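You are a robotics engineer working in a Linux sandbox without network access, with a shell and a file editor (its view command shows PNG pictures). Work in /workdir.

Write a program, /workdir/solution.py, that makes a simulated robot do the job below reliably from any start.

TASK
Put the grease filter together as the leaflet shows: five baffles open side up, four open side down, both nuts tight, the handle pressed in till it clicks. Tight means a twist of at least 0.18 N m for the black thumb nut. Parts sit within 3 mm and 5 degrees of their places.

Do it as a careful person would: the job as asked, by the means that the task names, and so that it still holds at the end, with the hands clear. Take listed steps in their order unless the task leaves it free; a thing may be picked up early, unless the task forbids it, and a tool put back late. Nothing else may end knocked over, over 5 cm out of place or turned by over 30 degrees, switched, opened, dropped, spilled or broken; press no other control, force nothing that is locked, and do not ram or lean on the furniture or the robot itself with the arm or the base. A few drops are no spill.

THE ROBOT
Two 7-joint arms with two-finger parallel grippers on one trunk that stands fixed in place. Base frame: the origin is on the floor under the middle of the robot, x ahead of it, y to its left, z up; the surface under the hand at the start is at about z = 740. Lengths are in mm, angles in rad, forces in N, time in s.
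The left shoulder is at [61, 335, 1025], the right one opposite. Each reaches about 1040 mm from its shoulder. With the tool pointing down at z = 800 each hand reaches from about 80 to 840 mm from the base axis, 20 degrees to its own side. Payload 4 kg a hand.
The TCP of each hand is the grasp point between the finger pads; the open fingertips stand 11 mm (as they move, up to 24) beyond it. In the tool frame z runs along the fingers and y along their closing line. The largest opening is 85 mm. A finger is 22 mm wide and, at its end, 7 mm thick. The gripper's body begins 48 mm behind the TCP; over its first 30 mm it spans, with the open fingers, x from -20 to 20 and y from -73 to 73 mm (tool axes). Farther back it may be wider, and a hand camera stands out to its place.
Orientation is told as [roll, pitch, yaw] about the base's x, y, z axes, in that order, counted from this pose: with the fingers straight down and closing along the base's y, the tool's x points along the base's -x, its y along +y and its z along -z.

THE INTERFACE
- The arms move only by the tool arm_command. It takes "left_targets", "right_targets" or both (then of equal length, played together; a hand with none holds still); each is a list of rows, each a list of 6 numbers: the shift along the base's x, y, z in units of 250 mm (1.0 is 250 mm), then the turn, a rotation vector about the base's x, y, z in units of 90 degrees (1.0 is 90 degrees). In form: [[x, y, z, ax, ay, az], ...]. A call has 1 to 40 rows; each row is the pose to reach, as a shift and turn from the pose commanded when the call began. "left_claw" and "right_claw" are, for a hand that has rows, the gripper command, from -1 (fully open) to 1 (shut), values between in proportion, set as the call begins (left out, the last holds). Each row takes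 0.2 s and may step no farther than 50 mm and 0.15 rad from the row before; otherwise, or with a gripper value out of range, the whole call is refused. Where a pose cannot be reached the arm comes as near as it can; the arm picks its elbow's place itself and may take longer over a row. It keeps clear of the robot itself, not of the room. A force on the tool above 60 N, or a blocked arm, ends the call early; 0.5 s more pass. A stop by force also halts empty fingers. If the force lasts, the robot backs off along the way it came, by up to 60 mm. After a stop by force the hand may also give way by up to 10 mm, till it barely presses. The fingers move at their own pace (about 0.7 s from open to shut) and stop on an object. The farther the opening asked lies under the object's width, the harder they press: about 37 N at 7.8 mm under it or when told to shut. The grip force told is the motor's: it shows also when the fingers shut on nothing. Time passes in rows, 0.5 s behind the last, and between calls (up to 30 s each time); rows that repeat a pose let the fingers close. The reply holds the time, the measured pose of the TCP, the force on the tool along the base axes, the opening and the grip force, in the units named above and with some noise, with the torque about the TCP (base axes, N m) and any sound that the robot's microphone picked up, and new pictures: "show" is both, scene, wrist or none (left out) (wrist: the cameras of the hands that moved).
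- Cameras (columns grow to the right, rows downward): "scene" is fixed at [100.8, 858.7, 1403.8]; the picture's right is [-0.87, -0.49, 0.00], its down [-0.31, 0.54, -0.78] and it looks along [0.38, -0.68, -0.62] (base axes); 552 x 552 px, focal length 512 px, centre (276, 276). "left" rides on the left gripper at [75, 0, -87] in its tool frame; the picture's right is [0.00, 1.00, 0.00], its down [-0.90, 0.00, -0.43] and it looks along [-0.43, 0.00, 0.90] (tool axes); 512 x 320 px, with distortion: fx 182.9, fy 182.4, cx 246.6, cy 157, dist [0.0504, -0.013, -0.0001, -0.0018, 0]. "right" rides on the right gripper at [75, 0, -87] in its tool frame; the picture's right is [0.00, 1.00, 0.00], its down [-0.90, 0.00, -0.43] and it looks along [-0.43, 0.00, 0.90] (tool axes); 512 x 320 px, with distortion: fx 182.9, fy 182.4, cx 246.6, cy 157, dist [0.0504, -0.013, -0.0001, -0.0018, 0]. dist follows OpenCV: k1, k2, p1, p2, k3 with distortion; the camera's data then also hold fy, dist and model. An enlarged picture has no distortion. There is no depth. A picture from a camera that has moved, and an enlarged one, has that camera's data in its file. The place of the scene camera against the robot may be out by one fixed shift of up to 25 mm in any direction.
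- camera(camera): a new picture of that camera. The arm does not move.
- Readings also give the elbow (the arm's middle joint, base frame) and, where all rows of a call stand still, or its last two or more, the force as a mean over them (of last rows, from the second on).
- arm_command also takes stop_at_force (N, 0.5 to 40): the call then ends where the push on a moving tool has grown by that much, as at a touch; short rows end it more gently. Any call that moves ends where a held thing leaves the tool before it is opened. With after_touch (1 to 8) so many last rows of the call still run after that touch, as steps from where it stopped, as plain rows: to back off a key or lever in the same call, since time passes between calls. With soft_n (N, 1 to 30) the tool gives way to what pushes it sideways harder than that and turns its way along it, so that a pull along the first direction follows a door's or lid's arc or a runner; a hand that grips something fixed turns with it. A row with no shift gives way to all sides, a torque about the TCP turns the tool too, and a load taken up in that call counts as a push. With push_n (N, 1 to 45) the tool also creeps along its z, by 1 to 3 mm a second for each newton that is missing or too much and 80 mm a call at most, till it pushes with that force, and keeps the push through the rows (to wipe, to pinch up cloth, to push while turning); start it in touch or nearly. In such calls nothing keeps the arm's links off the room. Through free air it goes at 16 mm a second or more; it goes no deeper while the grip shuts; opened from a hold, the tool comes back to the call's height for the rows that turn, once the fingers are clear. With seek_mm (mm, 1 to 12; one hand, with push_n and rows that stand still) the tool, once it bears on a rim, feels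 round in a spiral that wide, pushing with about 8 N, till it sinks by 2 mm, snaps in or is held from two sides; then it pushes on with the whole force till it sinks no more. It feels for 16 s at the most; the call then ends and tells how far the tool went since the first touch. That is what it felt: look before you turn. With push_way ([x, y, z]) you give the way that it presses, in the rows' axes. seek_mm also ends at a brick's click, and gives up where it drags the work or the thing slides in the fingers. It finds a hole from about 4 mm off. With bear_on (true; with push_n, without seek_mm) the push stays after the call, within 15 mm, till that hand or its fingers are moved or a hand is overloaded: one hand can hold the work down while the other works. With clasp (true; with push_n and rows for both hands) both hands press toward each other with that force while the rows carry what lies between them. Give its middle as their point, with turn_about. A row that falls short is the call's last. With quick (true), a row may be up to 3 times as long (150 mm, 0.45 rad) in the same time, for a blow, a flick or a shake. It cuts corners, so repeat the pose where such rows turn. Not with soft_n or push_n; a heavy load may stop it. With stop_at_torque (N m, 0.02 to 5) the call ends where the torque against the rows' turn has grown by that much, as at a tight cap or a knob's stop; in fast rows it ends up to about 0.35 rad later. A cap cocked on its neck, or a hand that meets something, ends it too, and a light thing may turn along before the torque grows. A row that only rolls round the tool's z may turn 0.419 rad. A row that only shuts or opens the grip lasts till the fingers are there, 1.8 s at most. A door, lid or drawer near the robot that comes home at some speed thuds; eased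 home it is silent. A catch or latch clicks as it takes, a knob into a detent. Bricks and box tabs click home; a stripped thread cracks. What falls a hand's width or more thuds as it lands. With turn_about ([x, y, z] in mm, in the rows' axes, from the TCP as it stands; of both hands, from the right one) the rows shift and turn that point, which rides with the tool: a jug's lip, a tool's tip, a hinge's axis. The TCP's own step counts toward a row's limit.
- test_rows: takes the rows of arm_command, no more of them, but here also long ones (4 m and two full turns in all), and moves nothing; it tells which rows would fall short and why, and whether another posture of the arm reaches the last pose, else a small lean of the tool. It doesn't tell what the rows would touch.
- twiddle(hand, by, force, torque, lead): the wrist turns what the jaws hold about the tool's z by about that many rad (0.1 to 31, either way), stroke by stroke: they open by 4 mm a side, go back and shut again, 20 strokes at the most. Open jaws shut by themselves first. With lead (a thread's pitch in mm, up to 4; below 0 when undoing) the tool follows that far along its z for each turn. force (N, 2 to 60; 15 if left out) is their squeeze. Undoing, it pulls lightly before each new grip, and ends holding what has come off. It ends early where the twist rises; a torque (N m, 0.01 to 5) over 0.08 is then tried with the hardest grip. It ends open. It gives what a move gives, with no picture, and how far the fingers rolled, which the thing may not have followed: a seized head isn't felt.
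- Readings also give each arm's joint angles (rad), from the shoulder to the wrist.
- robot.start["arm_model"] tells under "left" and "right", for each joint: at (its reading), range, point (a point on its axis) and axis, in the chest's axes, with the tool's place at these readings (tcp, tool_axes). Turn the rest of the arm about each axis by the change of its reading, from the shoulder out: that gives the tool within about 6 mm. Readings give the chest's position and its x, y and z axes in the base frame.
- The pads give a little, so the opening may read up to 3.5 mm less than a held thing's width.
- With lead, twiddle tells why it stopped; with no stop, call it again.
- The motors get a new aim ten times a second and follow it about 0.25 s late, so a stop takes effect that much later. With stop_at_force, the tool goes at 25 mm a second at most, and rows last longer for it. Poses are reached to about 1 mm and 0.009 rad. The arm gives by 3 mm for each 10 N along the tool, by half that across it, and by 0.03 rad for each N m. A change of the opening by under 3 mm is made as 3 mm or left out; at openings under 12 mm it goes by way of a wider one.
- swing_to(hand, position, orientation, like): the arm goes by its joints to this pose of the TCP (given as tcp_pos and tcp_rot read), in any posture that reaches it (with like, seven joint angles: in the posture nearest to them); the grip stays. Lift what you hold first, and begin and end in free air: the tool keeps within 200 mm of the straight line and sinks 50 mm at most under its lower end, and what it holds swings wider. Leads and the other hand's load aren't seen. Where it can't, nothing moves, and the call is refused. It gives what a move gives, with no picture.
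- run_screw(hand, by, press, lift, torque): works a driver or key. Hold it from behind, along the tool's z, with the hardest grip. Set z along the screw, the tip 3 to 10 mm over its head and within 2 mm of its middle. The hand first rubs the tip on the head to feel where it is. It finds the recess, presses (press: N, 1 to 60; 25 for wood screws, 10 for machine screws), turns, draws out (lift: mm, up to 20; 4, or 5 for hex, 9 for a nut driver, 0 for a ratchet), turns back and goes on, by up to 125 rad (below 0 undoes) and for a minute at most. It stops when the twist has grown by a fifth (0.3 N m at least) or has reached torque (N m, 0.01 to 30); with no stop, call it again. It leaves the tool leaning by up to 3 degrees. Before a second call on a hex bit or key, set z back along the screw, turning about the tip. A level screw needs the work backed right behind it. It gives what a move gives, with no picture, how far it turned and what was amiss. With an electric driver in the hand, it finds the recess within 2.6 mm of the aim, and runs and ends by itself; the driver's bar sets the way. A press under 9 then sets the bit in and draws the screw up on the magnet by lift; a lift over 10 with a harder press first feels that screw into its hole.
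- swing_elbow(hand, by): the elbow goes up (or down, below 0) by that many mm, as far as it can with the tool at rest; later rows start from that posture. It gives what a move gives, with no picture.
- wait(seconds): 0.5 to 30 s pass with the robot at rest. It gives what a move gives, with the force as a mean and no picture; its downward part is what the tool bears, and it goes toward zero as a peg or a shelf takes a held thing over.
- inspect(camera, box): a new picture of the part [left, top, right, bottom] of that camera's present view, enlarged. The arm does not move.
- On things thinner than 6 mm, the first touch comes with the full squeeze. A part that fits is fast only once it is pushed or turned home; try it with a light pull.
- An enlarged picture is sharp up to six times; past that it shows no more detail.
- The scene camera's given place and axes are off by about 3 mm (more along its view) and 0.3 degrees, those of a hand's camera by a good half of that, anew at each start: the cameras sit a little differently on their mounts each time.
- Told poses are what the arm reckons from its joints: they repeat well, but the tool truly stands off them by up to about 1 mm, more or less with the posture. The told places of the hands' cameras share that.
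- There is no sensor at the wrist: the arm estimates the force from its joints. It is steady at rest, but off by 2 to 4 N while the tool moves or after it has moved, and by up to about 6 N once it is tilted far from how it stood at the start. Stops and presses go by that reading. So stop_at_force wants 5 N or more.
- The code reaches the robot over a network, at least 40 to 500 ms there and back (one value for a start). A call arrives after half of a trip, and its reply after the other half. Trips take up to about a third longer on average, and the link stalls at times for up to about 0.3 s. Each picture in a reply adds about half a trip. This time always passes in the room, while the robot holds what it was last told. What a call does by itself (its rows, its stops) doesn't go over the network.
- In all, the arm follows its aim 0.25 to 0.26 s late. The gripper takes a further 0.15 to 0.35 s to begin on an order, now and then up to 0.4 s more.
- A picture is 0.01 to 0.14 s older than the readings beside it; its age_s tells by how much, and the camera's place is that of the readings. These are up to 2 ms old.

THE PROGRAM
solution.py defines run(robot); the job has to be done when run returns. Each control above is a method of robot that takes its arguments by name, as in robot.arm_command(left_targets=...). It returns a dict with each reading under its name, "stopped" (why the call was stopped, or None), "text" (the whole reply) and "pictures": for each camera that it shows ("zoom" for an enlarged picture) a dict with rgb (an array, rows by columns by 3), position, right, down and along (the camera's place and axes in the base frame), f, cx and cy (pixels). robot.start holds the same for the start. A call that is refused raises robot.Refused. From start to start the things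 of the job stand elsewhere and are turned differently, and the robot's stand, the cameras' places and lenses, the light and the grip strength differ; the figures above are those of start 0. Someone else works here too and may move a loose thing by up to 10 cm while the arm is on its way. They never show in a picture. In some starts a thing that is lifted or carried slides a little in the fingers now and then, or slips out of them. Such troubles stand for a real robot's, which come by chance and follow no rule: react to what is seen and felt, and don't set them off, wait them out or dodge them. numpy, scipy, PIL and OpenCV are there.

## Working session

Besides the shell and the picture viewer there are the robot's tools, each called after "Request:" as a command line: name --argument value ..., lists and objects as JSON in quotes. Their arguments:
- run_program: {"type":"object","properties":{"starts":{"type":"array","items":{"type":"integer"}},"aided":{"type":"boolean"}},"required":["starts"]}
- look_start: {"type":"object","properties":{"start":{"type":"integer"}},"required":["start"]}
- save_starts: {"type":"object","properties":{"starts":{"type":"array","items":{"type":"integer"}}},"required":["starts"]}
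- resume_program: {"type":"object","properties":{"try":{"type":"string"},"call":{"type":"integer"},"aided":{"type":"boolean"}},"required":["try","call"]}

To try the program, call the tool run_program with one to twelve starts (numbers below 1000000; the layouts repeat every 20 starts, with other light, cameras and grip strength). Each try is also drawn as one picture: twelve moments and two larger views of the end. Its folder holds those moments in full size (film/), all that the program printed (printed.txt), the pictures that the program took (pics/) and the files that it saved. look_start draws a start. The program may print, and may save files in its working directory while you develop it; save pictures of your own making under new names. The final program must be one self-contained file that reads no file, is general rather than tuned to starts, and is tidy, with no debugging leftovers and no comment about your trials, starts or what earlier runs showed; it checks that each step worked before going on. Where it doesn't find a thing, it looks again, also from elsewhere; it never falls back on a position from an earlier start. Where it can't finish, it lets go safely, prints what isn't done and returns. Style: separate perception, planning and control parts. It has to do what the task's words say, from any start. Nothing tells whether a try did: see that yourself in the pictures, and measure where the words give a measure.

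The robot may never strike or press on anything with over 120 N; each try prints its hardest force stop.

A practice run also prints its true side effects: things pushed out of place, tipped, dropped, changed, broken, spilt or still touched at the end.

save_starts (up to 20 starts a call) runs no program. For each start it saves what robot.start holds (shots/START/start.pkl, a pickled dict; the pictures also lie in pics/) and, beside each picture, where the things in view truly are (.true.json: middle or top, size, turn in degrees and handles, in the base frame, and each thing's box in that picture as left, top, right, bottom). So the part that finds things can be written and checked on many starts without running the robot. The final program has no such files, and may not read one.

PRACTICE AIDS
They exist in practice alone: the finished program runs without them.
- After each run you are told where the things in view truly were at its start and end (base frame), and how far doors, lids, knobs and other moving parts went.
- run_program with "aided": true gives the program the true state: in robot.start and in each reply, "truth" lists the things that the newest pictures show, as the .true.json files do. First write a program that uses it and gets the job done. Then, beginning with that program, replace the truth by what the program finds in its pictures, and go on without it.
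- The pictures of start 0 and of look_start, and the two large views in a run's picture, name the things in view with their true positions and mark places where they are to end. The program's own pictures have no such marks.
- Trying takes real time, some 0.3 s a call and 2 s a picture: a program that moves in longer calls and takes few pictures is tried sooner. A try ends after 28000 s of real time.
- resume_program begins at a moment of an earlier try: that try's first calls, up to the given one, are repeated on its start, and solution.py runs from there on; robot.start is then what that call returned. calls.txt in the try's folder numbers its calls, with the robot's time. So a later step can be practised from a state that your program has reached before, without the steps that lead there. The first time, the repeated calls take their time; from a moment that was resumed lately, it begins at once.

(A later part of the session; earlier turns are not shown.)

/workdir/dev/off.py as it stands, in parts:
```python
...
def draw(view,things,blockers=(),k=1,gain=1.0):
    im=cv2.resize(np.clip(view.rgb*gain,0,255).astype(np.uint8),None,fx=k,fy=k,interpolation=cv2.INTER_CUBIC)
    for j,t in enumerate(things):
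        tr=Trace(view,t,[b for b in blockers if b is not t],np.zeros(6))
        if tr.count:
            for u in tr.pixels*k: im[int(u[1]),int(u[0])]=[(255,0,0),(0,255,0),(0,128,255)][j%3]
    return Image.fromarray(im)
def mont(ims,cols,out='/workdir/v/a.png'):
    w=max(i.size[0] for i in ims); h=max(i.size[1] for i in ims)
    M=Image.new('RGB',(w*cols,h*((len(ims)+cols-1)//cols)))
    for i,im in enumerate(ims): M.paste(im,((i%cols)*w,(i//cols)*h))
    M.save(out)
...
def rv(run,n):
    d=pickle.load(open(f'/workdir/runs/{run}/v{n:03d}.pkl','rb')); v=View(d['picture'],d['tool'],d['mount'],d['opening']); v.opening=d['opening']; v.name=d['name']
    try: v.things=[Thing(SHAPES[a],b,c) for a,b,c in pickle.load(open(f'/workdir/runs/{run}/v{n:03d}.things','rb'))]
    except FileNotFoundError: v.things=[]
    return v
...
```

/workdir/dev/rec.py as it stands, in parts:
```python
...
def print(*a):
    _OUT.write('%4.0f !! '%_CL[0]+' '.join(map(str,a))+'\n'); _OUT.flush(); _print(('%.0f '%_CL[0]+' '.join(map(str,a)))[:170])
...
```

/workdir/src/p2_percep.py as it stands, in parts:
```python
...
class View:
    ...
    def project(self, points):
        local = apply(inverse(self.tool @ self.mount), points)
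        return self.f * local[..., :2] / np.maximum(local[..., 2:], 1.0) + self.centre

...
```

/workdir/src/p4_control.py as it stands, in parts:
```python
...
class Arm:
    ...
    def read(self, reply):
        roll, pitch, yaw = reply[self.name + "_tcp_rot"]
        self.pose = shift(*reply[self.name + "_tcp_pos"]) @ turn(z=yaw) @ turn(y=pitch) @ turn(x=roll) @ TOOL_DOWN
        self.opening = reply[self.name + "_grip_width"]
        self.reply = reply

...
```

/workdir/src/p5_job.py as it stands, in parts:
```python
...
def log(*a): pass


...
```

```bash
cd /workdir && grep -v '~' runs/019_start33/log.txt | grep -B8 -A9 "1266 !!" | cut -c1-200; cat dev/sh.py; sed -n 1,60p dev/off.py
```

```text
 995 frame #119 <frame [543.2 124.2 740.1] 164.9 s=0.90> [-0.4 -0.2]
 998 lowered l [420.2 156.6 815.4] w=28.0 F=[-0.8, 0.1, 2.0]  [ 0.4  0.5 -5.5 -0.1  0.1  0.1]
1246 tightened l [420.6 157.4 810.3] w=41.3 F=[0.7, 0.4, 0.8] he twist at the wrist rose to the torque asked for 38.06 [-0.3 -0.1 -0.4 -0.   0.3 17.3] [0.  0.3]
1249 frame #120 <frame [543.  124.2 739.7] 165.0 s=0.84> [-0.1 -0. ]
1249 confirm #120 <nut [420.4 156.9 782.4] 2.9 s=0.67> [ 0.  -0.2  0.   0.   0.   0. ]
1249 plan side 1 cost 3.7 <handle, in its block [ 396.2 -190.3  740. ] 91.1 s=0.82> grasp [ 0.  0. 35.] tilt 0 w 14 seat [ 0.   0.  42.4]
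1255 examine #121 #122 <handle, in its block [ 395.9 -190.3  740. ] 90.3 s=0.79> [-0.3 -0. ]
1264 grip l [ 395.6 -190.7  797.7] w=14.0 F=[-0.1, 0.5, 2.7] 
1266 !! Setback with the handle: the left arm stopped: stopped in row 4 (left hand): the held thing left the tool; the commanded pose is now the measured one
1318 survey
     #123-138
     <frame [542.7 123.7 740. ] 165.0 s=0.76>
     <handle block [ 396.1 -190.   740. ] 90.3 s=0.87>
     <obstacle [677. 785. 740.] 0.0 s=1.00>
     <obstacle [ 461. -546.  740.] 0.0 s=1.00>
     <obstacle [ 608. -551.  740.] 0.0 s=1.00>
     <obstacle [ 555. -551.  740.] 0.0 s=1.00>
     <obstacle [ 500. -551.  740.] 0.0 s=1.00>
# sh.py run cols scale n n n ...   (negative n: no overlay)
exec(open('/workdir/dev/off.py').read())
ims=[]
for n in map(int,sys.argv[4:]):
    v=rv(sys.argv[1],abs(n)); T=v.things if n>0 else []
    im=draw(v,T,T,k=float(sys.argv[3]),gain=190/np.percentile(v.grey,90)); ImageDraw.Draw(im).text((3,3),str(abs(n)),fill=(255,255,0)); ims.append(im)
mont(ims,int(sys.argv[2]))
import sys,pickle,glob,json,time,numpy as np
np.set_printoptions(precision=2,suppress=True,linewidth=160)
for f in sorted(glob.glob('/workdir/src/p*.py')): exec(compile(open(f).read(),f,'exec'))
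from PIL import Image, ImageDraw
MOUNT=shift(75,0,-87); _a=np.radians(25.5)
MOUNT[:3,:3]=np.column_stack([[0,1,0],[-np.cos(_a),0,-np.sin(_a)],[-np.sin(_a),0,np.cos(_a)]])
def mkview(p,opening=85,mount=None): return View(p,camera_pose(p)@inverse(MOUNT),MOUNT if mount is None else mount,opening)
def survey_views(s):
    f=glob.glob(f'/workdir/runs/00[89]_start{s}/survey.pkl')[0]
    return [mkview(p) for h,r,p in pickle.load(open(f,'rb'))]
def truth(s):
    seen={}
    for f in glob.glob(f'/workdir/shots/{s}/pics/*.true.json'):
        for t in json.load(open(f))['things']: seen[(t['name'],tuple(t['centre']))]=t
    return list(seen.values())
def draw(view,things,blockers=(),k=1,gain=1.0):
    im=cv2.resize(np.clip(view.rgb*gain,0,255).astype(np.uint8),None,fx=k,fy=k,interpolation=cv2.INTER_CUBIC)
    for j,t in enumerate(things):
        tr=Trace(view,t,[b for b in blockers if b is not t],np.zeros(6))
        if tr.count:
            for u in tr.pixels*k: im[int(u[1]),int(u[0])]=[(255,0,0),(0,255,0),(0,128,255)][j%3]
    return Image.fromarray(im)
def mont(ims,cols,out='/workdir/v/a.png'):
    w=max(i.size[0] for i in ims); h=max(i.size[1] for i in ims)
    M=Image.new('RGB',(w*cols,h*((len(ims)+cols-1)//cols)))
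    for i,im in enumerate(ims): M.paste(im,((i%cols)*w,(i//cols)*h))
    M.save(out)
def mosaic(m,h=14):
    tot=0;W=1e-6
    for v,px,w in m.laid_flat(h): tot=tot+sample(v.rgb,px)*w[...,None]**3; W=W+w**3
    return (tot/W[...,None]).astype(np.uint8)
def desc(t): return '%s (%.1f %.1f %.1f) %.1f s=%.2f'%(t.shape.name,*t.at,np.degrees(heading(t.pose)),t.support)

def rec_views(s,kind,name=None):
    f=sorted(glob.glob(f'/workdir/runs/01[01]_start{s}/survey.pkl'))[-1]
    return [View(p,t,m,o) for n,k,p,t,m,o in pickle.load(open(f,'rb')) if k==kind and name in (None,n)]
def cal_views(s):
    out={}
    for n in ('right','left'):
        m=true_mount(rec_views(s,'fingers',n)); out[n]=rec_views(s,'survey',n)
        for v in out[n]: v.told=v.mount; v.mount=m
    return out
FR={0:(489,-54,177),1:(550,-22,91),2:(572,55,2),3:(518,69,170),4:(663,115,177),5:(579,-92,175),6:(505,82,92),7:(559,29,90),8:(546,78,96),9:(485,22,88),10:(664,54,90),11:(528,-79,80),12:(502,-26,88),13:(540,121,165),14:(650,34,178),15:(425,111,89),16:(609,-58,87),17:(572,80,92),18:(449,56,1.5),19:(548,88,85)}
def frame0(s): x,y,a=FR[s%20]; return Thing(FRAME,flat_pose(x,y,np.radians(a)))
SHAPES={v.name:v for v in list(globals().values()) if isinstance(v,Shape)}
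def rv(run,n):
    d=pickle.load(open(f'/workdir/runs/{run}/v{n:03d}.pkl','rb')); v=View(d['picture'],d['tool'],d['mount'],d['opening']); v.opening=d['opening']; v.name=d['name']
    try: v.things=[Thing(SHAPES[a],b,c) for a,b,c in pickle.load(open(f'/workdir/runs/{run}/v{n:03d}.things','rb'))]
    except FileNotFoundError: v.things=[]
    return v
def d6(T): return np.r_[T[:3,3],np.degrees(rotvec(T))]
```

View /workdir/runs/019_start33/film.png

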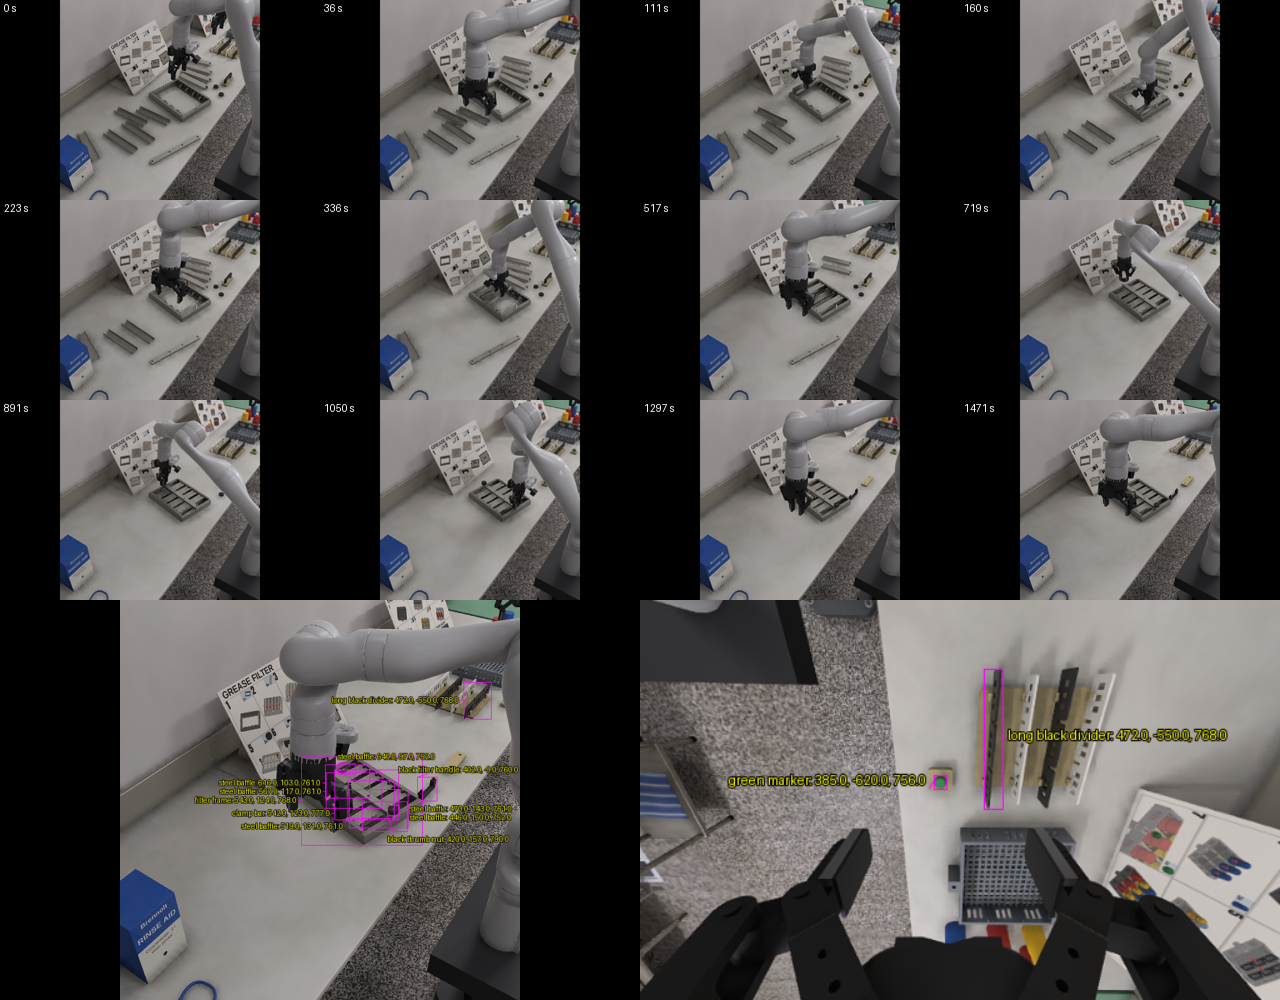

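```bash
cd /workdir && python3 - <<'E'
exec(open('/workdir/dev/off.py').read())
ims=[]
for n in (125,126,127,134):
    v=rv('019_start33',n); u=v.project(np.array([402,-9,760.])); print(n,u,v.rgb.shape)
    x,y=np.clip(u.astype(int),(110,90),np.array(v.grey.shape[::-1])-(110,90))
    ims.append(Image.fromarray(np.clip(v.rgb[y-90:y+90,x-110:x+110]*1.2,0,255).astype(np.uint8)).resize((440,360),Image.BICUBIC))
mont(ims,2)
E
```

```text
125 [ 242.24 -106.74] (320, 512, 3)
126 [240.95 140.83] (320, 512, 3)
127 [ 82.3  140.22] (320, 512, 3)
134 [237.28 121.43] (320, 512, 3)
```

View /workdir/v/a.png

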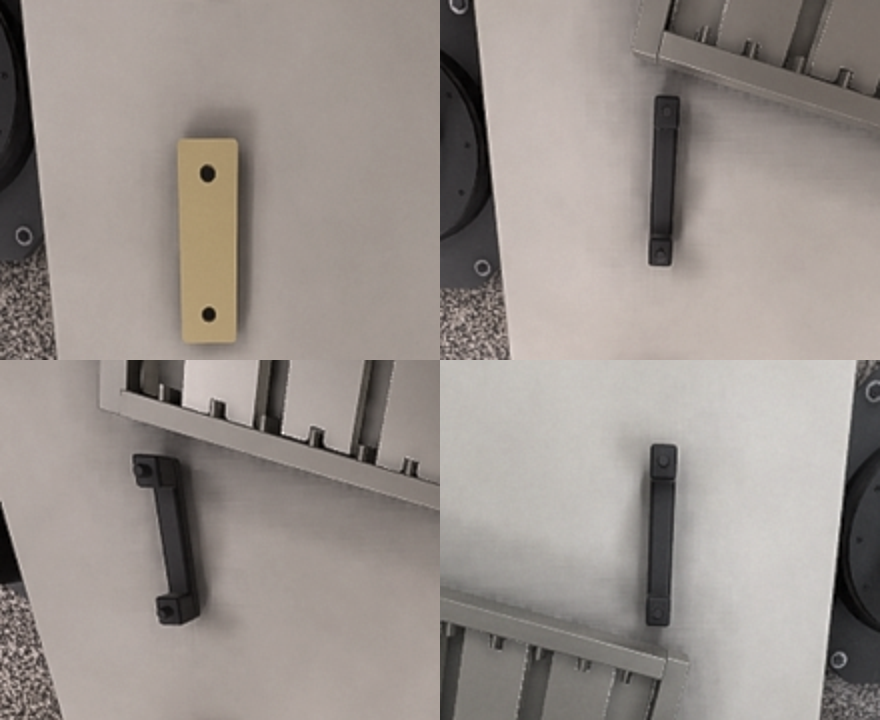

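```bash
cd /workdir && f(){ echo "== $1"; grep -v '~' runs/019_start$1/log.txt | grep -B$3 "$2 !!" | cut -c1-170; }; f 30 419 13; f 31 319 4; f 37 321 4; f 32 304 13; f 32 450 3; f 39 226 3; grep -v '~' runs/019_start38/log.txt | head -22 | cut -c1-100
```

```text
== 30
 352 plan side -1 cost 12.0 <down [ 661.5 -244.7  740. ] 173.7 s=0.79> grasp [ 0.1  0.  11.5] tilt 29 w 36 seat [75.   0.  12.3]
 366 examine #50 #51 <down [ 662.3 -244.7  740. ] 173.7 s=0.79> [ 0.8 -0. ]
 378 grip r [ 650.8 -242.9  771.9] w=36.1 F=[-1.0, 1.1, 0.6] 
 383 hold #52 <down [664.9 128.8 813.6] 179.7 s=0.75> [-4.8  0.1 -4.1 -0.  -2.4 -0.1]
 383 frame #52 <frame [659.6  54.6 738.9] 90.0 s=0.89> [-0.1  1.6]
 385 hold #53 <down [667.5 129.3 784.3] -180.0 s=0.70> [-7.9 -0.  -1.1 -0.   0.3 -0.1]
 385 frame #53 <frame [659.4  53.1 738.9] 89.9 s=0.83> [-0.2 -1.5]
 401 lowered r [634.7 128.8 802.9] w=36.1 F=[-0.6, 0.7, 0.9] touch [  7.6  -0.6 -12.   -0.1   0.3   0.3]
 402 hold #54 <down [664.2 127.6 815.5] -179.8 s=0.68> [-5.1 -0.  -2.3 -0.  -7.7 -0. ]
 402 frame #54 <frame [659.4  53.7 738.6] 90.1 s=0.89> [0.  0.5]
 404 hold #55 <down [658.6 129.1 784.5] -179.3 s=0.66> [ 0.4 -0.  -0.6 -0.  -0.2  0. ]
 404 frame #55 <frame [659.6  53.6 738.8] 90.0 s=0.85> [ 0.2 -0.1]
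 418 lowered r [624.5 129.1 799.9] w=36.1 F=[0.1, -0.1, 0.7] touch [  8.   -0.5 -10.2  -0.    0.4  -0.1]
 419 !! Setback with the baffles, open side down: the baffle, open side down does not go into its seat
== 31
 295 plan side -1 cost 5.8 <down [ 492.4 -336.7  740. ] 5.5 s=0.83> grasp [25.   0.   6.3] tilt 0 w 36 seat [75.   0.  12.3]
 307 examine #50 #51 <down [ 492.7 -336.   740. ] 5.5 s=0.88> [0.3 0.7]
 315 grip r [ 517.3 -333.4  768.8] w=36.0 F=[0.6, -1.9, -0.9] 
 319 hold #52 <down [537.3  -6.3 818.6] -9.5 s=0.22> [ 0.3 -0.   0.1  0.  -0.  -0.1]
 319 !! Setback with the baffles, open side down: the baffle, open side down does not sit in the fingers as it should
== 37
 304 hold #53 <down [567.8 155.3 785.3] -178.5 s=0.41> [-0.3 -0.   0.1  0.   0.   0. ]
 304 frame #53 <frame [569.1  80.9 740.3] 91.7 s=0.76> [-0. -0.]
 320 lowered r [542.5 156.1 788. ] w=36.0 F=[0.1, 0.3, 1.8] touch [-0.8  1.1 -6.7 -0.1 -0.4 -0.1]
 321 hold #54 <down [559.7 155.8 821.2] -178.3 s=0.19> [  6.2  -0.5   3.4   0.1 -11.3  -0.1]
 321 !! Setback with the baffles, open side down: the baffle, open side down does not sit in the fingers as it should
== 32
 257 plan side 1 cost 3.2 <up [480.  468.4 740. ] 139.3 s=0.64> grasp [0.  0.  3.8] tilt 0 w 36 seat [50.  0.  3.]
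 263 examine #45 #46 <up [481.  468.5 740. ] 139.2 s=0.59> [0.9 0. ]
 270 grip l [481.4 468.3 766.9] w=36.0 F=[-0.1, -0.8, 0.6] 
 274 hold #47 <up [502.3  24.4 817.8] 177.6 s=0.48> [ 1.2 -0.5 -0.4 -0.  -0.2 -0.2]
 274 frame #47 <frame [501.9 -25.6 739.8] 88.2 s=0.83> [ 0.2 -0.2]
 276 hold #48 <up [503.7  25.  784.7] 178.2 s=0.53> [-0.1  0.  -0.4 -0.  -0.1 -0. ]
 276 frame #48 <frame [501.9 -25.4 739.9] 88.3 s=0.86> [0.  0.2]
 286 lowered l [504.8  23.9 773.9] w=36.0 F=[-0.3, 0.1, 1.5] touch [ 0.5  0.2 -3.3  0.2 -0.2 -0.1]
 287 hold #49 <up [502.7  24.9 817.7] 178.3 s=0.55> [ 0.  -0.1 -0.4 -0.  -0.3 -0. ]
 287 frame #49 <frame [501.5 -25.4 739.8] 88.2 s=0.82> [-0.4 -0. ]
 289 hold #50 <up [502.7  24.3 784.5] 178.0 s=0.56> [-0.1  0.2 -0.3 -0.  -0.1  0.1]
 289 frame #50 <frame [501.9 -25.4 739.8] 88.3 s=0.84> [ 0.4 -0. ]
 302 lowered l [504.6  24.4 773.9] w=36.0 F=[0.7, -1.1, 0.0] touch [ 0.5 -0.1 -2.5  0.1 -0.2 -0.3]
 304 !! Setback with the inner baffles, open side up: the baffle, open side up does not go into its seat
== 32
 423 plan side -1 cost 5.2 <down [ 502.5 -217.6  740. ] 172.4 s=0.83> grasp [25.   0.   6.3] tilt 0 w 36 seat [75.   0.  12.3]
 435 examine #72 #73 <down [ 503.1 -217.1  740. ] 172.4 s=0.92> [0.7 0.5]
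 450 grip r [ 527.8 -220.5  769.6] w=0.0 F=[-0.1, -2.1, 0.6] 
 450 !! Setback with the baffles, open side down: the grip is not as wide as the part
== 39
 210 plan side 1 cost 1.9 <up [601.8 451.4 740. ] -1.9 s=0.60> grasp [0.  0.  3.8] tilt 0 w 36 seat [0. 0. 3.]
 216 examine #40 #41 <up [601.3 452.  740. ] -1.9 s=0.70> [-0.5  0.6]
 226 grip l [600.8 451.7 766.9] w=0.0 F=[0.1, -0.4, 0.3] 
 226 !! Setback with the inner baffles, open side up: the grip is not as wide as the part
  55 confirm #23 <up [348.9  53.  743. ] 91.7 s=0.30> [-0.1  1.7  0.   0.   0.   0.2]
  55 confirm #23 <up [552.4  57.4 743. ] 91.8 s=0.28> [-1.4 -1.8  0.   0.   0.   0.2]
  55 survey
     #1-23
     <frame [450.5  56.  740. ] 1.6 s=0.72>
     <handle block [ 350.6 -249.7  740. ] 89.9 s=0.88>
     <down [ 554.1 -177.8  740. ] 5.2 s=0.83>
     <nut [273.9 250.5 740. ] 0.0 s=0.81>
     <down [ 480.3 -111.5  740. ] 2.7 s=0.80>
     <down [ 551.2 -253.2  740. ] 177.6 s=0.80>
     <handle, lying [ 283.7 -200.   740. ] -101.6 s=0.80>
     <nut [349.3 -90.3 740. ] 0.0 s=0.80>
     <down [ 595.2 -349.   740. ] 0.7 s=0.77>
     <clamp bar [351. 367. 740.] 83.6 s=0.73>
     <up [546.8 338.1 740. ] 0.2 s=0.56>
     <up [574.1 401.6 740. ] 0.1 s=0.54>
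     <up [488.2 620.2 740. ] 16.0 s=0.54>
     <up [617.3 479.5 740. ] 2.2 s=0.51>
     <obstacle [606. 758. 740.] 0.0 s=1.00>
     <obstacle [ 413. -569.  740.] 0.0 s=1.00>
     <obstacle [ 557. -599.  740.] 0.0 s=1.00>
     <obstacle [ 503. -599.  740.] 0.0 s=1.00>
```

```bash
cd /workdir && python3 - <<'E'
exec(open('/workdir/dev/off.py').read())
ims=[]
for r,n in (('019_start30',53),('019_start30',55),('019_start31',52),('019_start37',53),('019_start37',54),('019_start32',50)):
    v=rv(r,n); T=v.things
    im=draw(v,T,T,k=1.25,gain=190/np.percentile(v.grey,90)); ImageDraw.Draw(im).text((3,3),r+' '+str(n),fill=(255,255,0)); ims.append(im)
mont(ims,2)
E
```

```text
(no output)
```

View /workdir/v/a.png

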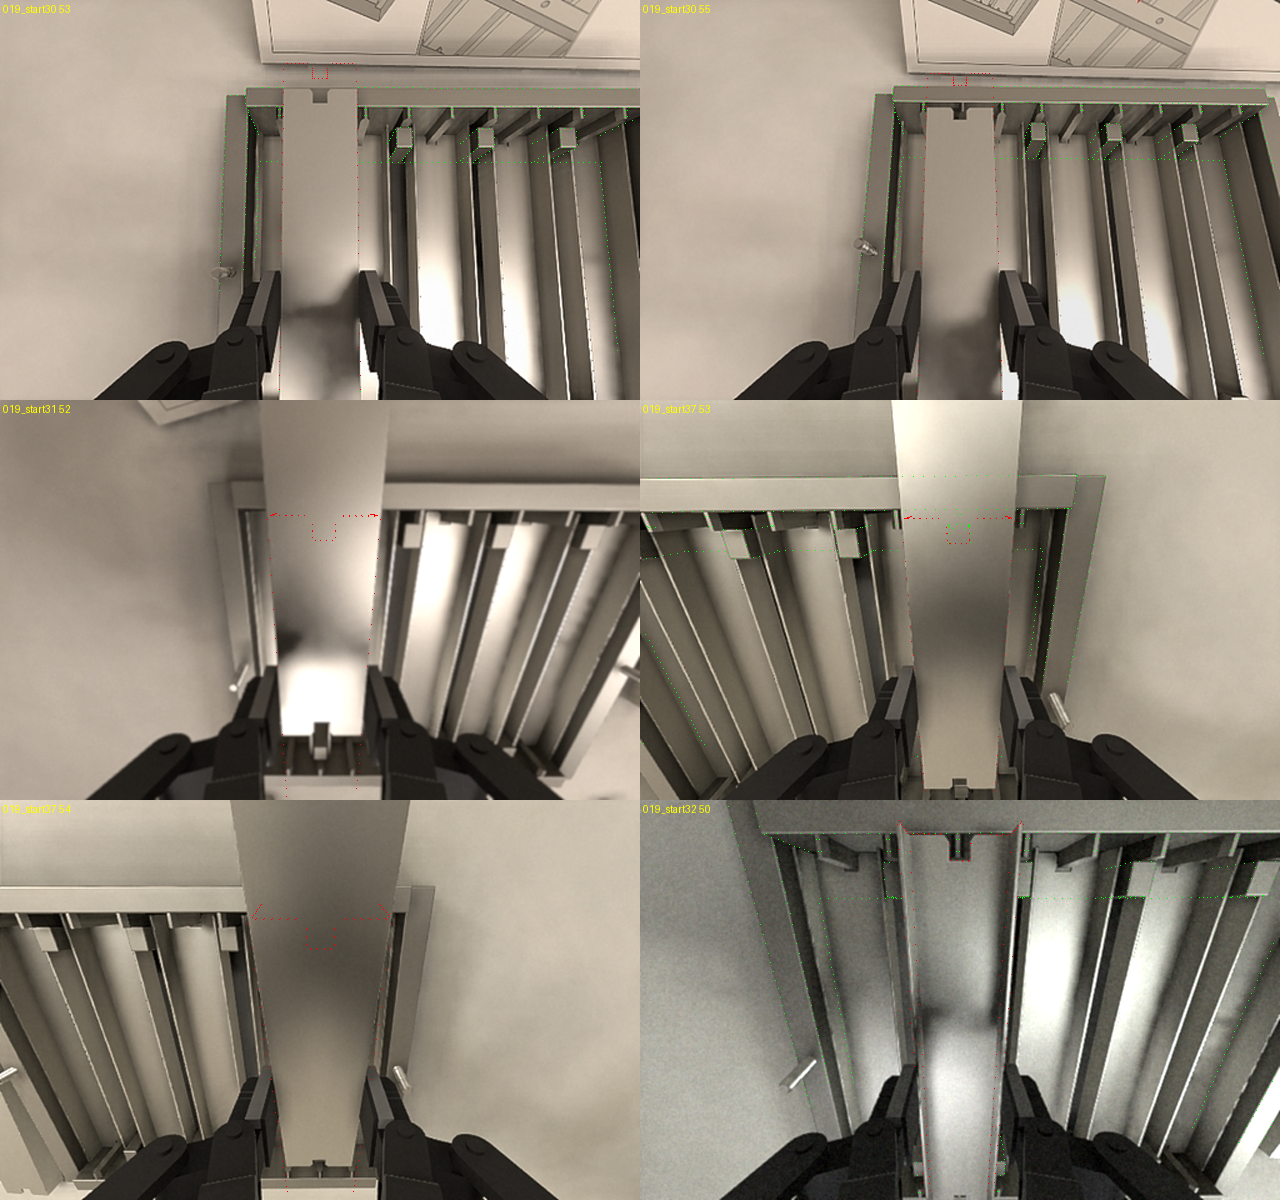

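```bash
cd /workdir && python3 - <<'E'
import glob,re,collections
import numpy as np
rows=collections.defaultdict(list)
for f in sorted(glob.glob('runs/019_start*/log.txt')):
    name=None
    for l in open(f):
        m=re.search(r' hold #\d+ <([a-z ]+)',l)
        if m: name=m.group(1).strip()
        if ' lowered ' in l:
            v=[float(x) for x in re.findall(r'-?\d+\.\d*',l.split('[')[-1])]
            rows[name,'touch' in l].append((f[14:16],-v[2]))
for k,r in rows.items(): print(k,len(r),' '.join('%s:%.1f'%x for x in r) if len(r)<26 else np.percentile([x[1] for x in r],[0,50,100]))
E
grep -A14 "289 frame" runs/019_start32/log.txt | cut -c1-150;  grep -B12 -A3 "lowered" runs/019_start32/log.txt | sed -n '/^ 3[89][0-9] hold/,$p' | head -22 | cut -c1-150
```

```text
('up', False) 57 [-1.7 -0.2  0.8]
('down', True) 11 30:12.0 30:10.2 30:3.2 33:1.3 35:0.4 35:0.5 36:0.3 36:0.7 37:6.7 39:0.4 39:0.7
('down', False) 41 [-0.7  0.2  1.3]
('clamp bar', False) 11 30:0.1 31:-0.1 32:0.3 33:0.6 34:0.1 35:-0.5 37:0.5 38:-0.1 39:0.1 40:0.7 41:0.4
('nut', False) 17 30:5.0 30:5.5 31:4.6 32:5.8 33:5.3 33:5.5 34:5.0 34:5.0 35:5.2 36:5.9 36:5.2 37:5.7 37:5.9 39:5.9 39:5.6 41:5.2 41:6.4
('handle', False) 9 30:7.4 32:8.3 34:7.5 35:10.2 36:7.8 37:7.7 38:7.3 39:7.5 41:7.4
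('nut', True) 7 31:5.3 32:5.5 35:5.4 38:6.0 38:5.5 40:5.4 40:5.2
('handle', True) 2 31:12.1 40:12.4
('up', True) 5 32:0.4 32:3.3 32:2.5 40:-0.1 41:0.1
('clamp bar', True) 1 36:0.3
 289 frame #50 <frame [501.9 -25.4 739.8] 88.3 s=0.84> [ 0.4 -0. ]
       ~[-0.7  0.1 -0.2 -0.3  0.   0.3]
       ~[ 0.8 -0.   0.6  0.1  0.3 -0.2]
       ~[ 0.2 -0.   0.2  0.1  0.3 -0.2]
       ~[ 0.1 -0.1 -0.  -0.2 -0.2  0.3]
       ~[-0.   0.1  0.2  0.4  0.2 -0.2]
       ~[ 0.  -0.1 -0.6 -0.2 -0.2 -0.2]
       ~[-0.1 -0.2  0.1 -0.2 -0.1 -0.2]
       ~[-0.5 -0.1  0.6  0.1 -0.1  0.2]
       ~[ 0.2  0.1 -0.2  0.1 -0.1  0.2]
       ~[-0.1  0.3  0.7  0.1 -0.1 -0.2]
 302 lowered l [504.6  24.4 773.9] w=36.0 F=[0.7, -1.1, 0.0] touch [ 0.5 -0.1 -2.5  0.1 -0.2 -0.3]
 304 !! Setback with the inner baffles, open side up: the baffle, open side up does not go into its seat
 361 confirm #66 <up [502.7  23.7 743. ] 178.0 s=0.21> [ 0.2 -0.1  0.   0.   0.   0. ]
 361 survey
```

```bash
cd /workdir && for s in 31 40 35 36; do grep -v '~' runs/019_start$s/log.txt | tail -14 | grep -v frame | cut -c1-150; echo; done; grep -h "tightened" runs/019_start*/log.txt | awk '{print $(NF-12),$(NF-11),$(NF-10),$(NF-9),$(NF-8),$(NF-7),$(NF-6),$(NF-5)}' | tr '\n' ';'
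```

```text
1172 grip r [336.6  -7.  766.8] w=16.0 F=[1.9, 0.5, 1.7] 
1185 handover #106 <handle, upright [429.3   0.1 945.4] -179.9 s=0.85> [-0.7  0.1  5.4]
1195 grip l [429.3   0.2 989.6] w=14.0 F=[1.6, 0.2, -2.8] 
1211 hold #107 <handle, upright [524.7 -79.8 826.3] -99.8 s=0.80> [ 0.1 -0.1 -0.5  0.   0.1  0.2]
1213 hold #108 <handle, upright [523.8 -80.1 793.2] -100.0 s=0.93> [ 0.   0.  -4.  -0.1 -3.8 -0.1]
1215 lowered l [524.2 -82.4 843. ] w=14.0 F=[2.4, -1.7, -2.4] touch [ -1.4  -0.6 -12.1  -0.   -0.2  -0. ]
1233 sought l [526.2 -81.7 832.8] w=14.0 F=[-3.1, 1.0, 6.2]  [-1.7 -2.4 -1.8  0.1 -0.   0.4]
   HEARD snap t=1236
1236 pressed l [526.2 -82.2 831.5] w=14.0 F=[-11.2, 8.1, 31.9]  [-1.2 -2.5 -0.6  0.2 -0.2 -0.1]
1241 confirm #109 <handle, upright [526.4 -79.6 782.4] -99.7 s=0.93> [-0.5 -0.1  0.   0.   0.   0.2]
1246 !! The filter is assembled.

1134 grip r [ 294.3 -206.1  767.3] w=16.1 F=[0.3, -0.6, 0.7] 
1147 handover #87 <handle, upright [432.5   0.9 941.4] 179.8 s=0.83> [2.5 0.9 1.4]
1157 grip l [431.5   0.5 985.4] w=13.9 F=[-0.8, -2.9, -1.1] 
1173 hold #88 <handle, upright [486.  -50.2 833.3] 176.6 s=0.79> [ 1.6 -0.2  6.4 -0.  -6.6 -0.1]
1174 hold #89 <handle, upright [487.7 -52.1 798. ] 176.8 s=0.49> [-0.3 -0.1 -0.1 -0.  -0.   0.1]
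1180 lowered l [485.3 -52.2 832.4] w=13.9 F=[-4.2, -0.2, 0.1] touch [  1.1  -0.1 -12.4  -0.2  -0.1  -0.1]
1198 sought l [484.2 -47.5 828.4] w=13.9 F=[-10.5, -2.0, 9.0]  [-0.7 -4.7 -8.6 -0.2 -2.   0.5]
   HEARD snap t=1200
1200 pressed l [487.2 -48.7 826.9] w=13.9 F=[-13.6, 2.9, 31.5]  [ 2.1 -3.7 -6.7 -0.6 -1.   0.5]
1206 confirm #90 <handle, upright [487.3 -48.4 782.4] 176.0 s=0.85> [-0.1  0.1  0.   0.   0.  -0.4]
1211 !! The filter is assembled.

1194 examine #85 #86 <handle, lying [ 299.5 -335.   740. ] -74.2 s=0.81> [0.2 0.6]
1202 grip l [ 295.2 -299.1  767.1] w=16.0 F=[0.3, -1.4, 0.3] 
1215 handover #87 <handle, upright [396.5  -1.7 941.9] 0.1 s=0.79> [ 2.2 -1.7  1.9]
1224 grip r [396.4  -1.9 986.2] w=14.1 F=[1.4, -4.6, 3.2] 
1241 hold #88 <handle, upright [421.9 109.4 826.7] 88.8 s=0.75> [-0.5  0.2 -0.   0.2  0.1  0.1]
1243 hold #89 <handle, upright [421.8 111.3 796.1] 88.7 s=0.83> [ 1.1 -0.  -0.7  0.  -1.1 -0. ]
1247 lowered r [422.7 110.7 837.3] w=14.1 F=[0.0, -1.8, 5.4]  [  0.1   0.3 -10.2  -0.3   0.   -0.2]
   HEARD snap t=1250
1250 pressed r [422.1 112.4 827.6] w=14.1 F=[-6.4, -10.5, 32.4]  [ 2.  -0.4 -0.5 -0.3  0.4  0.2]
1256 confirm #90 <handle, upright [421.9 110.7 782.4] 88.7 s=0.88> [ 0.4  0.6  0.   0.   0.  -0.2]
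1261 !! The filter is assembled.

1034 examine #85 #86 <handle, lying [ 435.3 -225.2  740. ] -114.8 s=0.79> [1.  0.6]
1040 grip l [ 455.1 -195.   766.9] w=16.1 F=[-0.8, 1.5, 2.0] 
1053 handover #87 <handle, upright [428.    1.9 944.9] 0.5 s=0.90> [-2.   1.9  4.9]
1059 grip r [428.5   1.1 988.6] w=13.9 F=[-2.2, -2.7, 3.1] 
1077 hold #88 <handle, upright [602.7 -60.1 826.6] -92.7 s=0.80> [ 0.6 -0.1 -0.3  0.   0.  -0.1]
1078 hold #89 <handle, upright [601.8 -60.9 796. ] -92.6 s=0.86> [ 0.5 -0.  -1.6  0.   2.   0.1]
1081 lowered r [602.3 -56.6 836. ] w=13.9 F=[-2.3, 1.4, 0.0]  [ 0.7  0.  -7.8  0.   0.4 -0.2]
   HEARD snap t=1083
1083 pressed r [602.3 -57.2 829.3] w=13.9 F=[-12.6, -4.3, 32.2]  [ 0.3  0.1 -1.1 -0.5  0.3  0.1]
1089 confirm #90 <handle, upright [601.9 -60.2 782.4] -92.6 s=0.75> [-0.1 -0.4  0.   0.   0.   0.1]
1092 !! The filter is assembled.

the torque asked for 38.06 [-0.3 -0.2 -0.1;the torque asked for 38.06 [-1.2 0.3 0.1;asked for 40.03 [-1. -1. 0.4 -0.1 0.1;torque asked for 38.06 [-0.7 -1.8 0. -0.1;the torque asked for 38.06 [-0.4 1.1 0.4;the torque asked for 38.30 [-0.6 0.5 0.;asked for 38.06 [ 0.5 -0. 0.4 -0.;the torque asked for 38.06 [-0.3 -0.1 -0.4;asked for 38.06 [ 0.3 1.2 0.1 0.6;the torque asked for 38.06 [-0.2 -0.1 -0.5;for 38.06 [ 0.2 -0.4 -0.7 0.2 -0.1;torque asked for 38.06 [-0.7 -1.3 -0.1 0.;the torque asked for 38.06 [-0.9 2.3 -0.7;torque asked for 38.06 [-0.2 -0.5 -0.7 -0.2;torque asked for 38.14 [-1.1 -0.6 0.2 -0.1;asked for 38.06 [ 0.1 -0.5 -0.7 0.2;the torque asked for 38.06 [-1.1 0.5 -0.;the torque asked for 38.06 [-0.6 0.2 0.1;torque asked for 38.06 [-0.4 -0.9 -0.5 0.1;the torque asked for 38.06 [-0.2 -0.1 -0.1;torque asked for 38.06 [-0.8 -0.2 -0.1 -0.2;torque asked for 38.06 [ 0.2 1.2 -0.3;the torque asked for 38.06 [-1. 0.6 -1.2;asked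 for 38.23 [ 0. -0.4 -1.1 -0.1;
```

```bash
cd /workdir && python3 - <<'E'
exec(open('/workdir/dev/off.py').read())
ims=[]
for r,n in (('019_start31',107),('019_start31',108),('019_start40',88),('019_start40',89),('019_start35',89),('019_start36',89)):
    v=rv(r,n); T=v.things
    im=draw(v,T,T,k=2,gain=260/np.percentile(v.grey,90)).crop((312,200,712,640)); ImageDraw.Draw(im).text((3,3),r+' '+str(n),fill=(255,255,0)); ims.append(im)
mont(ims,3)
E
```

```text
(no output)
```

View /workdir/v/a.png

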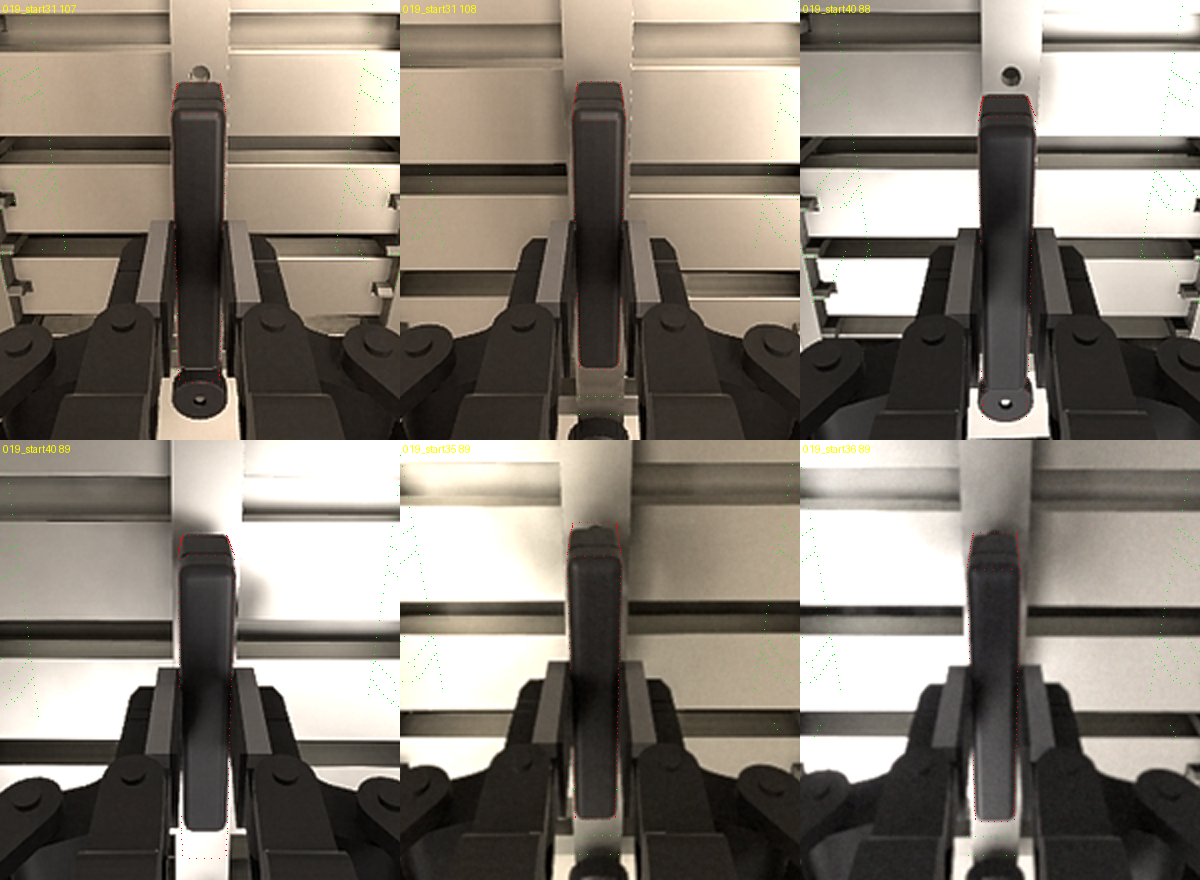

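```bash
cd /workdir && python3 - <<'E'
import glob,re,collections
import numpy as np
for f in sorted(glob.glob('runs/01[469]_start*/log.txt')):
    out=[];k=0
    for l in open(f):
        if ' grip ' in l: k=0
        m=re.search(r' hold #(\d+) <([a-z ]+).*s=([\d.]+)',l)
        if m:
            k+=1
            v=[float(x) for x in re.findall(r'-?\d+\.\d*',l.split('[')[-1])]
            if abs(v[0])>1.6 or abs(v[2])>1.5 or abs(v[4])>1: out.append('%s#%s(%d) s%s x%.1f z%.1f p%.1f'%(m.group(2)[:4],m.group(1),k,m.group(3)[1:],v[0],v[2],v[4]))
    print(f[5:16],'; '.join(out))
E
```

```text
014_start20 up #36(3) s.62 x0.1 z5.5 p10.8; down#67(1) s.86 x2.2 z0.2 p0.5; down#71(1) s.84 x2.3 z0.8 p0.6; down#75(1) s.84 x1.9 z1.4 p-0.2; down#79(1) s.80 x-0.1 z6.3 p-2.4
014_start21 up #49(3) s.66 x1.6 z-3.4 p-8.8; up #82(3) s.77 x0.7 z1.2 p-5.3
014_start22 up #53(4) s.78 x0.4 z0.8 p-3.2; up #73(3) s.75 x0.5 z1.1 p-2.7; up #74(4) s.79 x0.6 z0.8 p-3.2
014_start25 up #31(2) s.69 x0.2 z-0.2 p-1.1
016_start23 
016_start24 up #27(1) s.69 x1.4 z-3.1 p1.3; up #32(1) s.58 x-1.3 z-3.1 p1.1; down#115(1) s.88 x2.6 z-0.0 p0.3; down#120(1) s.85 x2.6 z0.7 p-0.2; clam#127(3) s.78 x0.5 z0.1 p-5.0
016_start26 down#57(1) s.76 x-2.1 z-0.0 p-0.1; down#59(3) s.79 x0.4 z-2.8 p-6.3; down#79(1) s.84 x-2.7 z0.1 p-0.1; down#81(3) s.82 x0.2 z-2.9 p-5.9; down#101(1) s.80 x-2.1 z0.2 p-0.1; down#103(3) s.83 x0.7 z-2.7 p-6.7
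016_start27 down#70(1) s.88 x-0.1 z-2.0 p-2.3; down#81(2) s.91 x2.2 z-0.1 p-0.1; down#82(3) s.91 x-1.3 z0.5 p7.6; down#103(2) s.94 x2.3 z-0.3 p0.0; down#104(3) s.87 x-1.3 z0.3 p7.9; down#125(2) s.92 x2.1 z-0.2 p0.0; down#126(3) s.92 x-1.4 z0.4 p7.7
016_start28 down#57(1) s.86 x1.7 z-0.1 p0.4; hand#88(1) s.86 x-0.5 z-2.6 p0.2
016_start29 up #42(1) s.80 x-1.2 z-2.2 p-0.5; down#67(1) s.83 x1.7 z0.3 p-0.0; hand#88(1) s.85 x-1.4 z-2.0 p-0.2; hand#89(2) s.80 x0.5 z-2.3 p-1.8
019_start30 up #32(1) s.71 x0.1 z-4.6 p-2.5; up #37(1) s.70 x-0.4 z-6.8 p-0.4; down#52(1) s.75 x-4.8 z-4.1 p-2.4; down#53(2) s.70 x-7.9 z-1.1 p0.3; down#54(3) s.68 x-5.1 z-2.3 p-7.7; down#76(3) s.84 x-3.5 z-4.1 p-0.2; down#77(4) s.88 x2.2 z-0.6 p-0.2; down#86(1) s.70 x11.8 z-4.6 p1.9; down#87(2) s.92 x-12.2 z-0.5 p0.4
019_start31 up #28(2) s.67 x-0.2 z-3.2 p1.7; hand#108(2) s.93 x0.0 z-4.0 p-3.8
019_start32 hand#147(2) s.77 x1.0 z-2.5 p0.0
019_start33 
019_start34 up #32(1) s.60 x0.1 z-4.0 p-2.7; up #47(1) s.68 x-0.5 z-1.7 p-1.1; nut #77(1) s.88 x0.4 z-1.6 p-2.2
019_start35 clam#72(1) s.88 x0.1 z-2.1 p0.5; hand#89(2) s.83 x1.1 z-0.7 p-1.1
019_start36 hand#89(2) s.86 x0.5 z-1.6 p2.0
019_start37 down#54(3) s.19 x6.2 z3.4 p-11.3
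019_start38 up #32(1) s.73 x0.2 z-2.1 p-0.5; down#111(2) s.91 x0.2 z-3.9 p-0.7; hand#136(1) s.87 x0.0 z-2.5 p-0.8; hand#137(2) s.92 x-0.1 z-3.7 p-3.2
019_start39 
019_start40 hand#88(1) s.79 x1.6 z6.4 p-6.6
019_start41 
```

```bash
cd /workdir && python3 - <<'E'
exec(open('/workdir/dev/off.py').read())
ims=[]
for r,n in (('019_start30',27),('019_start30',32),('019_start30',37),('019_start30',42),('019_start31',27),('019_start31',28),('019_start38',110),('019_start38',111)):
    v=rv(r,n); T=v.things[:1]
    im=draw(v,T,T,k=2,gain=200/np.percentile(v.grey,90)).crop((362,0,662,640)); ImageDraw.Draw(im).text((3,3),r+' '+str(n),fill=(255,255,0)); ims.append(im)
mont(ims,4)
E
grep -h "plan\|hold\|grip" runs/019_start30/log.txt | head -16 | cut -c1-140
```

```text
  74 plan side 1 cost 12.5 <up [763.9 225.2 740. ] -0.1 s=0.61> grasp [-0.7 16.8 10.6] tilt 29 w 2 seat [-100.    0.    3.]
 122 grip l [752.5 243.  770.7] w=2.3 F=[-0.1, 1.5, 1.0] 
 127 hold #27 <up [662.1 -46.5 817.9] 0.3 s=0.74> [-0.7  0.4 -0.5 -0.   0.1 -0.1]
 129 hold #28 <up [663.3 -46.5 784.8] 0.3 s=0.79> [-0.   0.1 -0.2 -0.1  0.1 -0.1]
 150 plan side 1 cost 6.1 <up [669.  392.8 740. ] 4.8 s=0.61> grasp [ 25.  -16.8   5.5] tilt 0 w 2 seat [100.   0.   3.]
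 169 grip l [694.4 377.3 768.7] w=2.3 F=[0.1, -0.1, 0.7] 
 174 hold #32 <up [662.7 153.2 814.1] -0.2 s=0.71> [ 0.1 -0.1 -4.6 -0.  -2.5  0. ]
 176 hold #33 <up [662.2 152.8 784.4] -0.1 s=0.74> [ 0.2 -0.1  0.1  0.  -0.1  0. ]
 197 plan side 1 cost 4.3 <up [726.9 297.9 740. ] 7.4 s=0.55> grasp [ 0.  16.8  5.5] tilt 0 w 2 seat [-50.   0.   3.]
 212 grip l [724.6 314.8 768.5] w=2.3 F=[-2.0, 1.1, -1.5] 
 217 hold #37 <up [660.5   3.  811.1] 0.2 s=0.70> [-0.4  0.  -6.8 -0.1 -0.4 -0. ]
 219 hold #38 <up [661.2   3.3 785.3] 0.2 s=0.68> [ 0.1 -0.1 -0.2 -0.1 -0.   0. ]
 242 plan side 1 cost 2.1 <up [665.4 459.6 740. ] 176.2 s=0.58> grasp [0.  0.  3.8] tilt 0 w 36 seat [0. 0. 3.]
 258 grip l [665.8 459.4 767.2] w=36.1 F=[-0.8, 0.6, -1.3] 
 263 hold #42 <up [661.5  54.5 818. ] 179.2 s=0.70> [-0.3  0.1 -0.5  0.  -0.1 -0.1]
 266 hold #43 <up [660.9  53.1 785.3] 179.7 s=0.77> [ 0.   0.   0.1 -0.1  0.   0. ]
```

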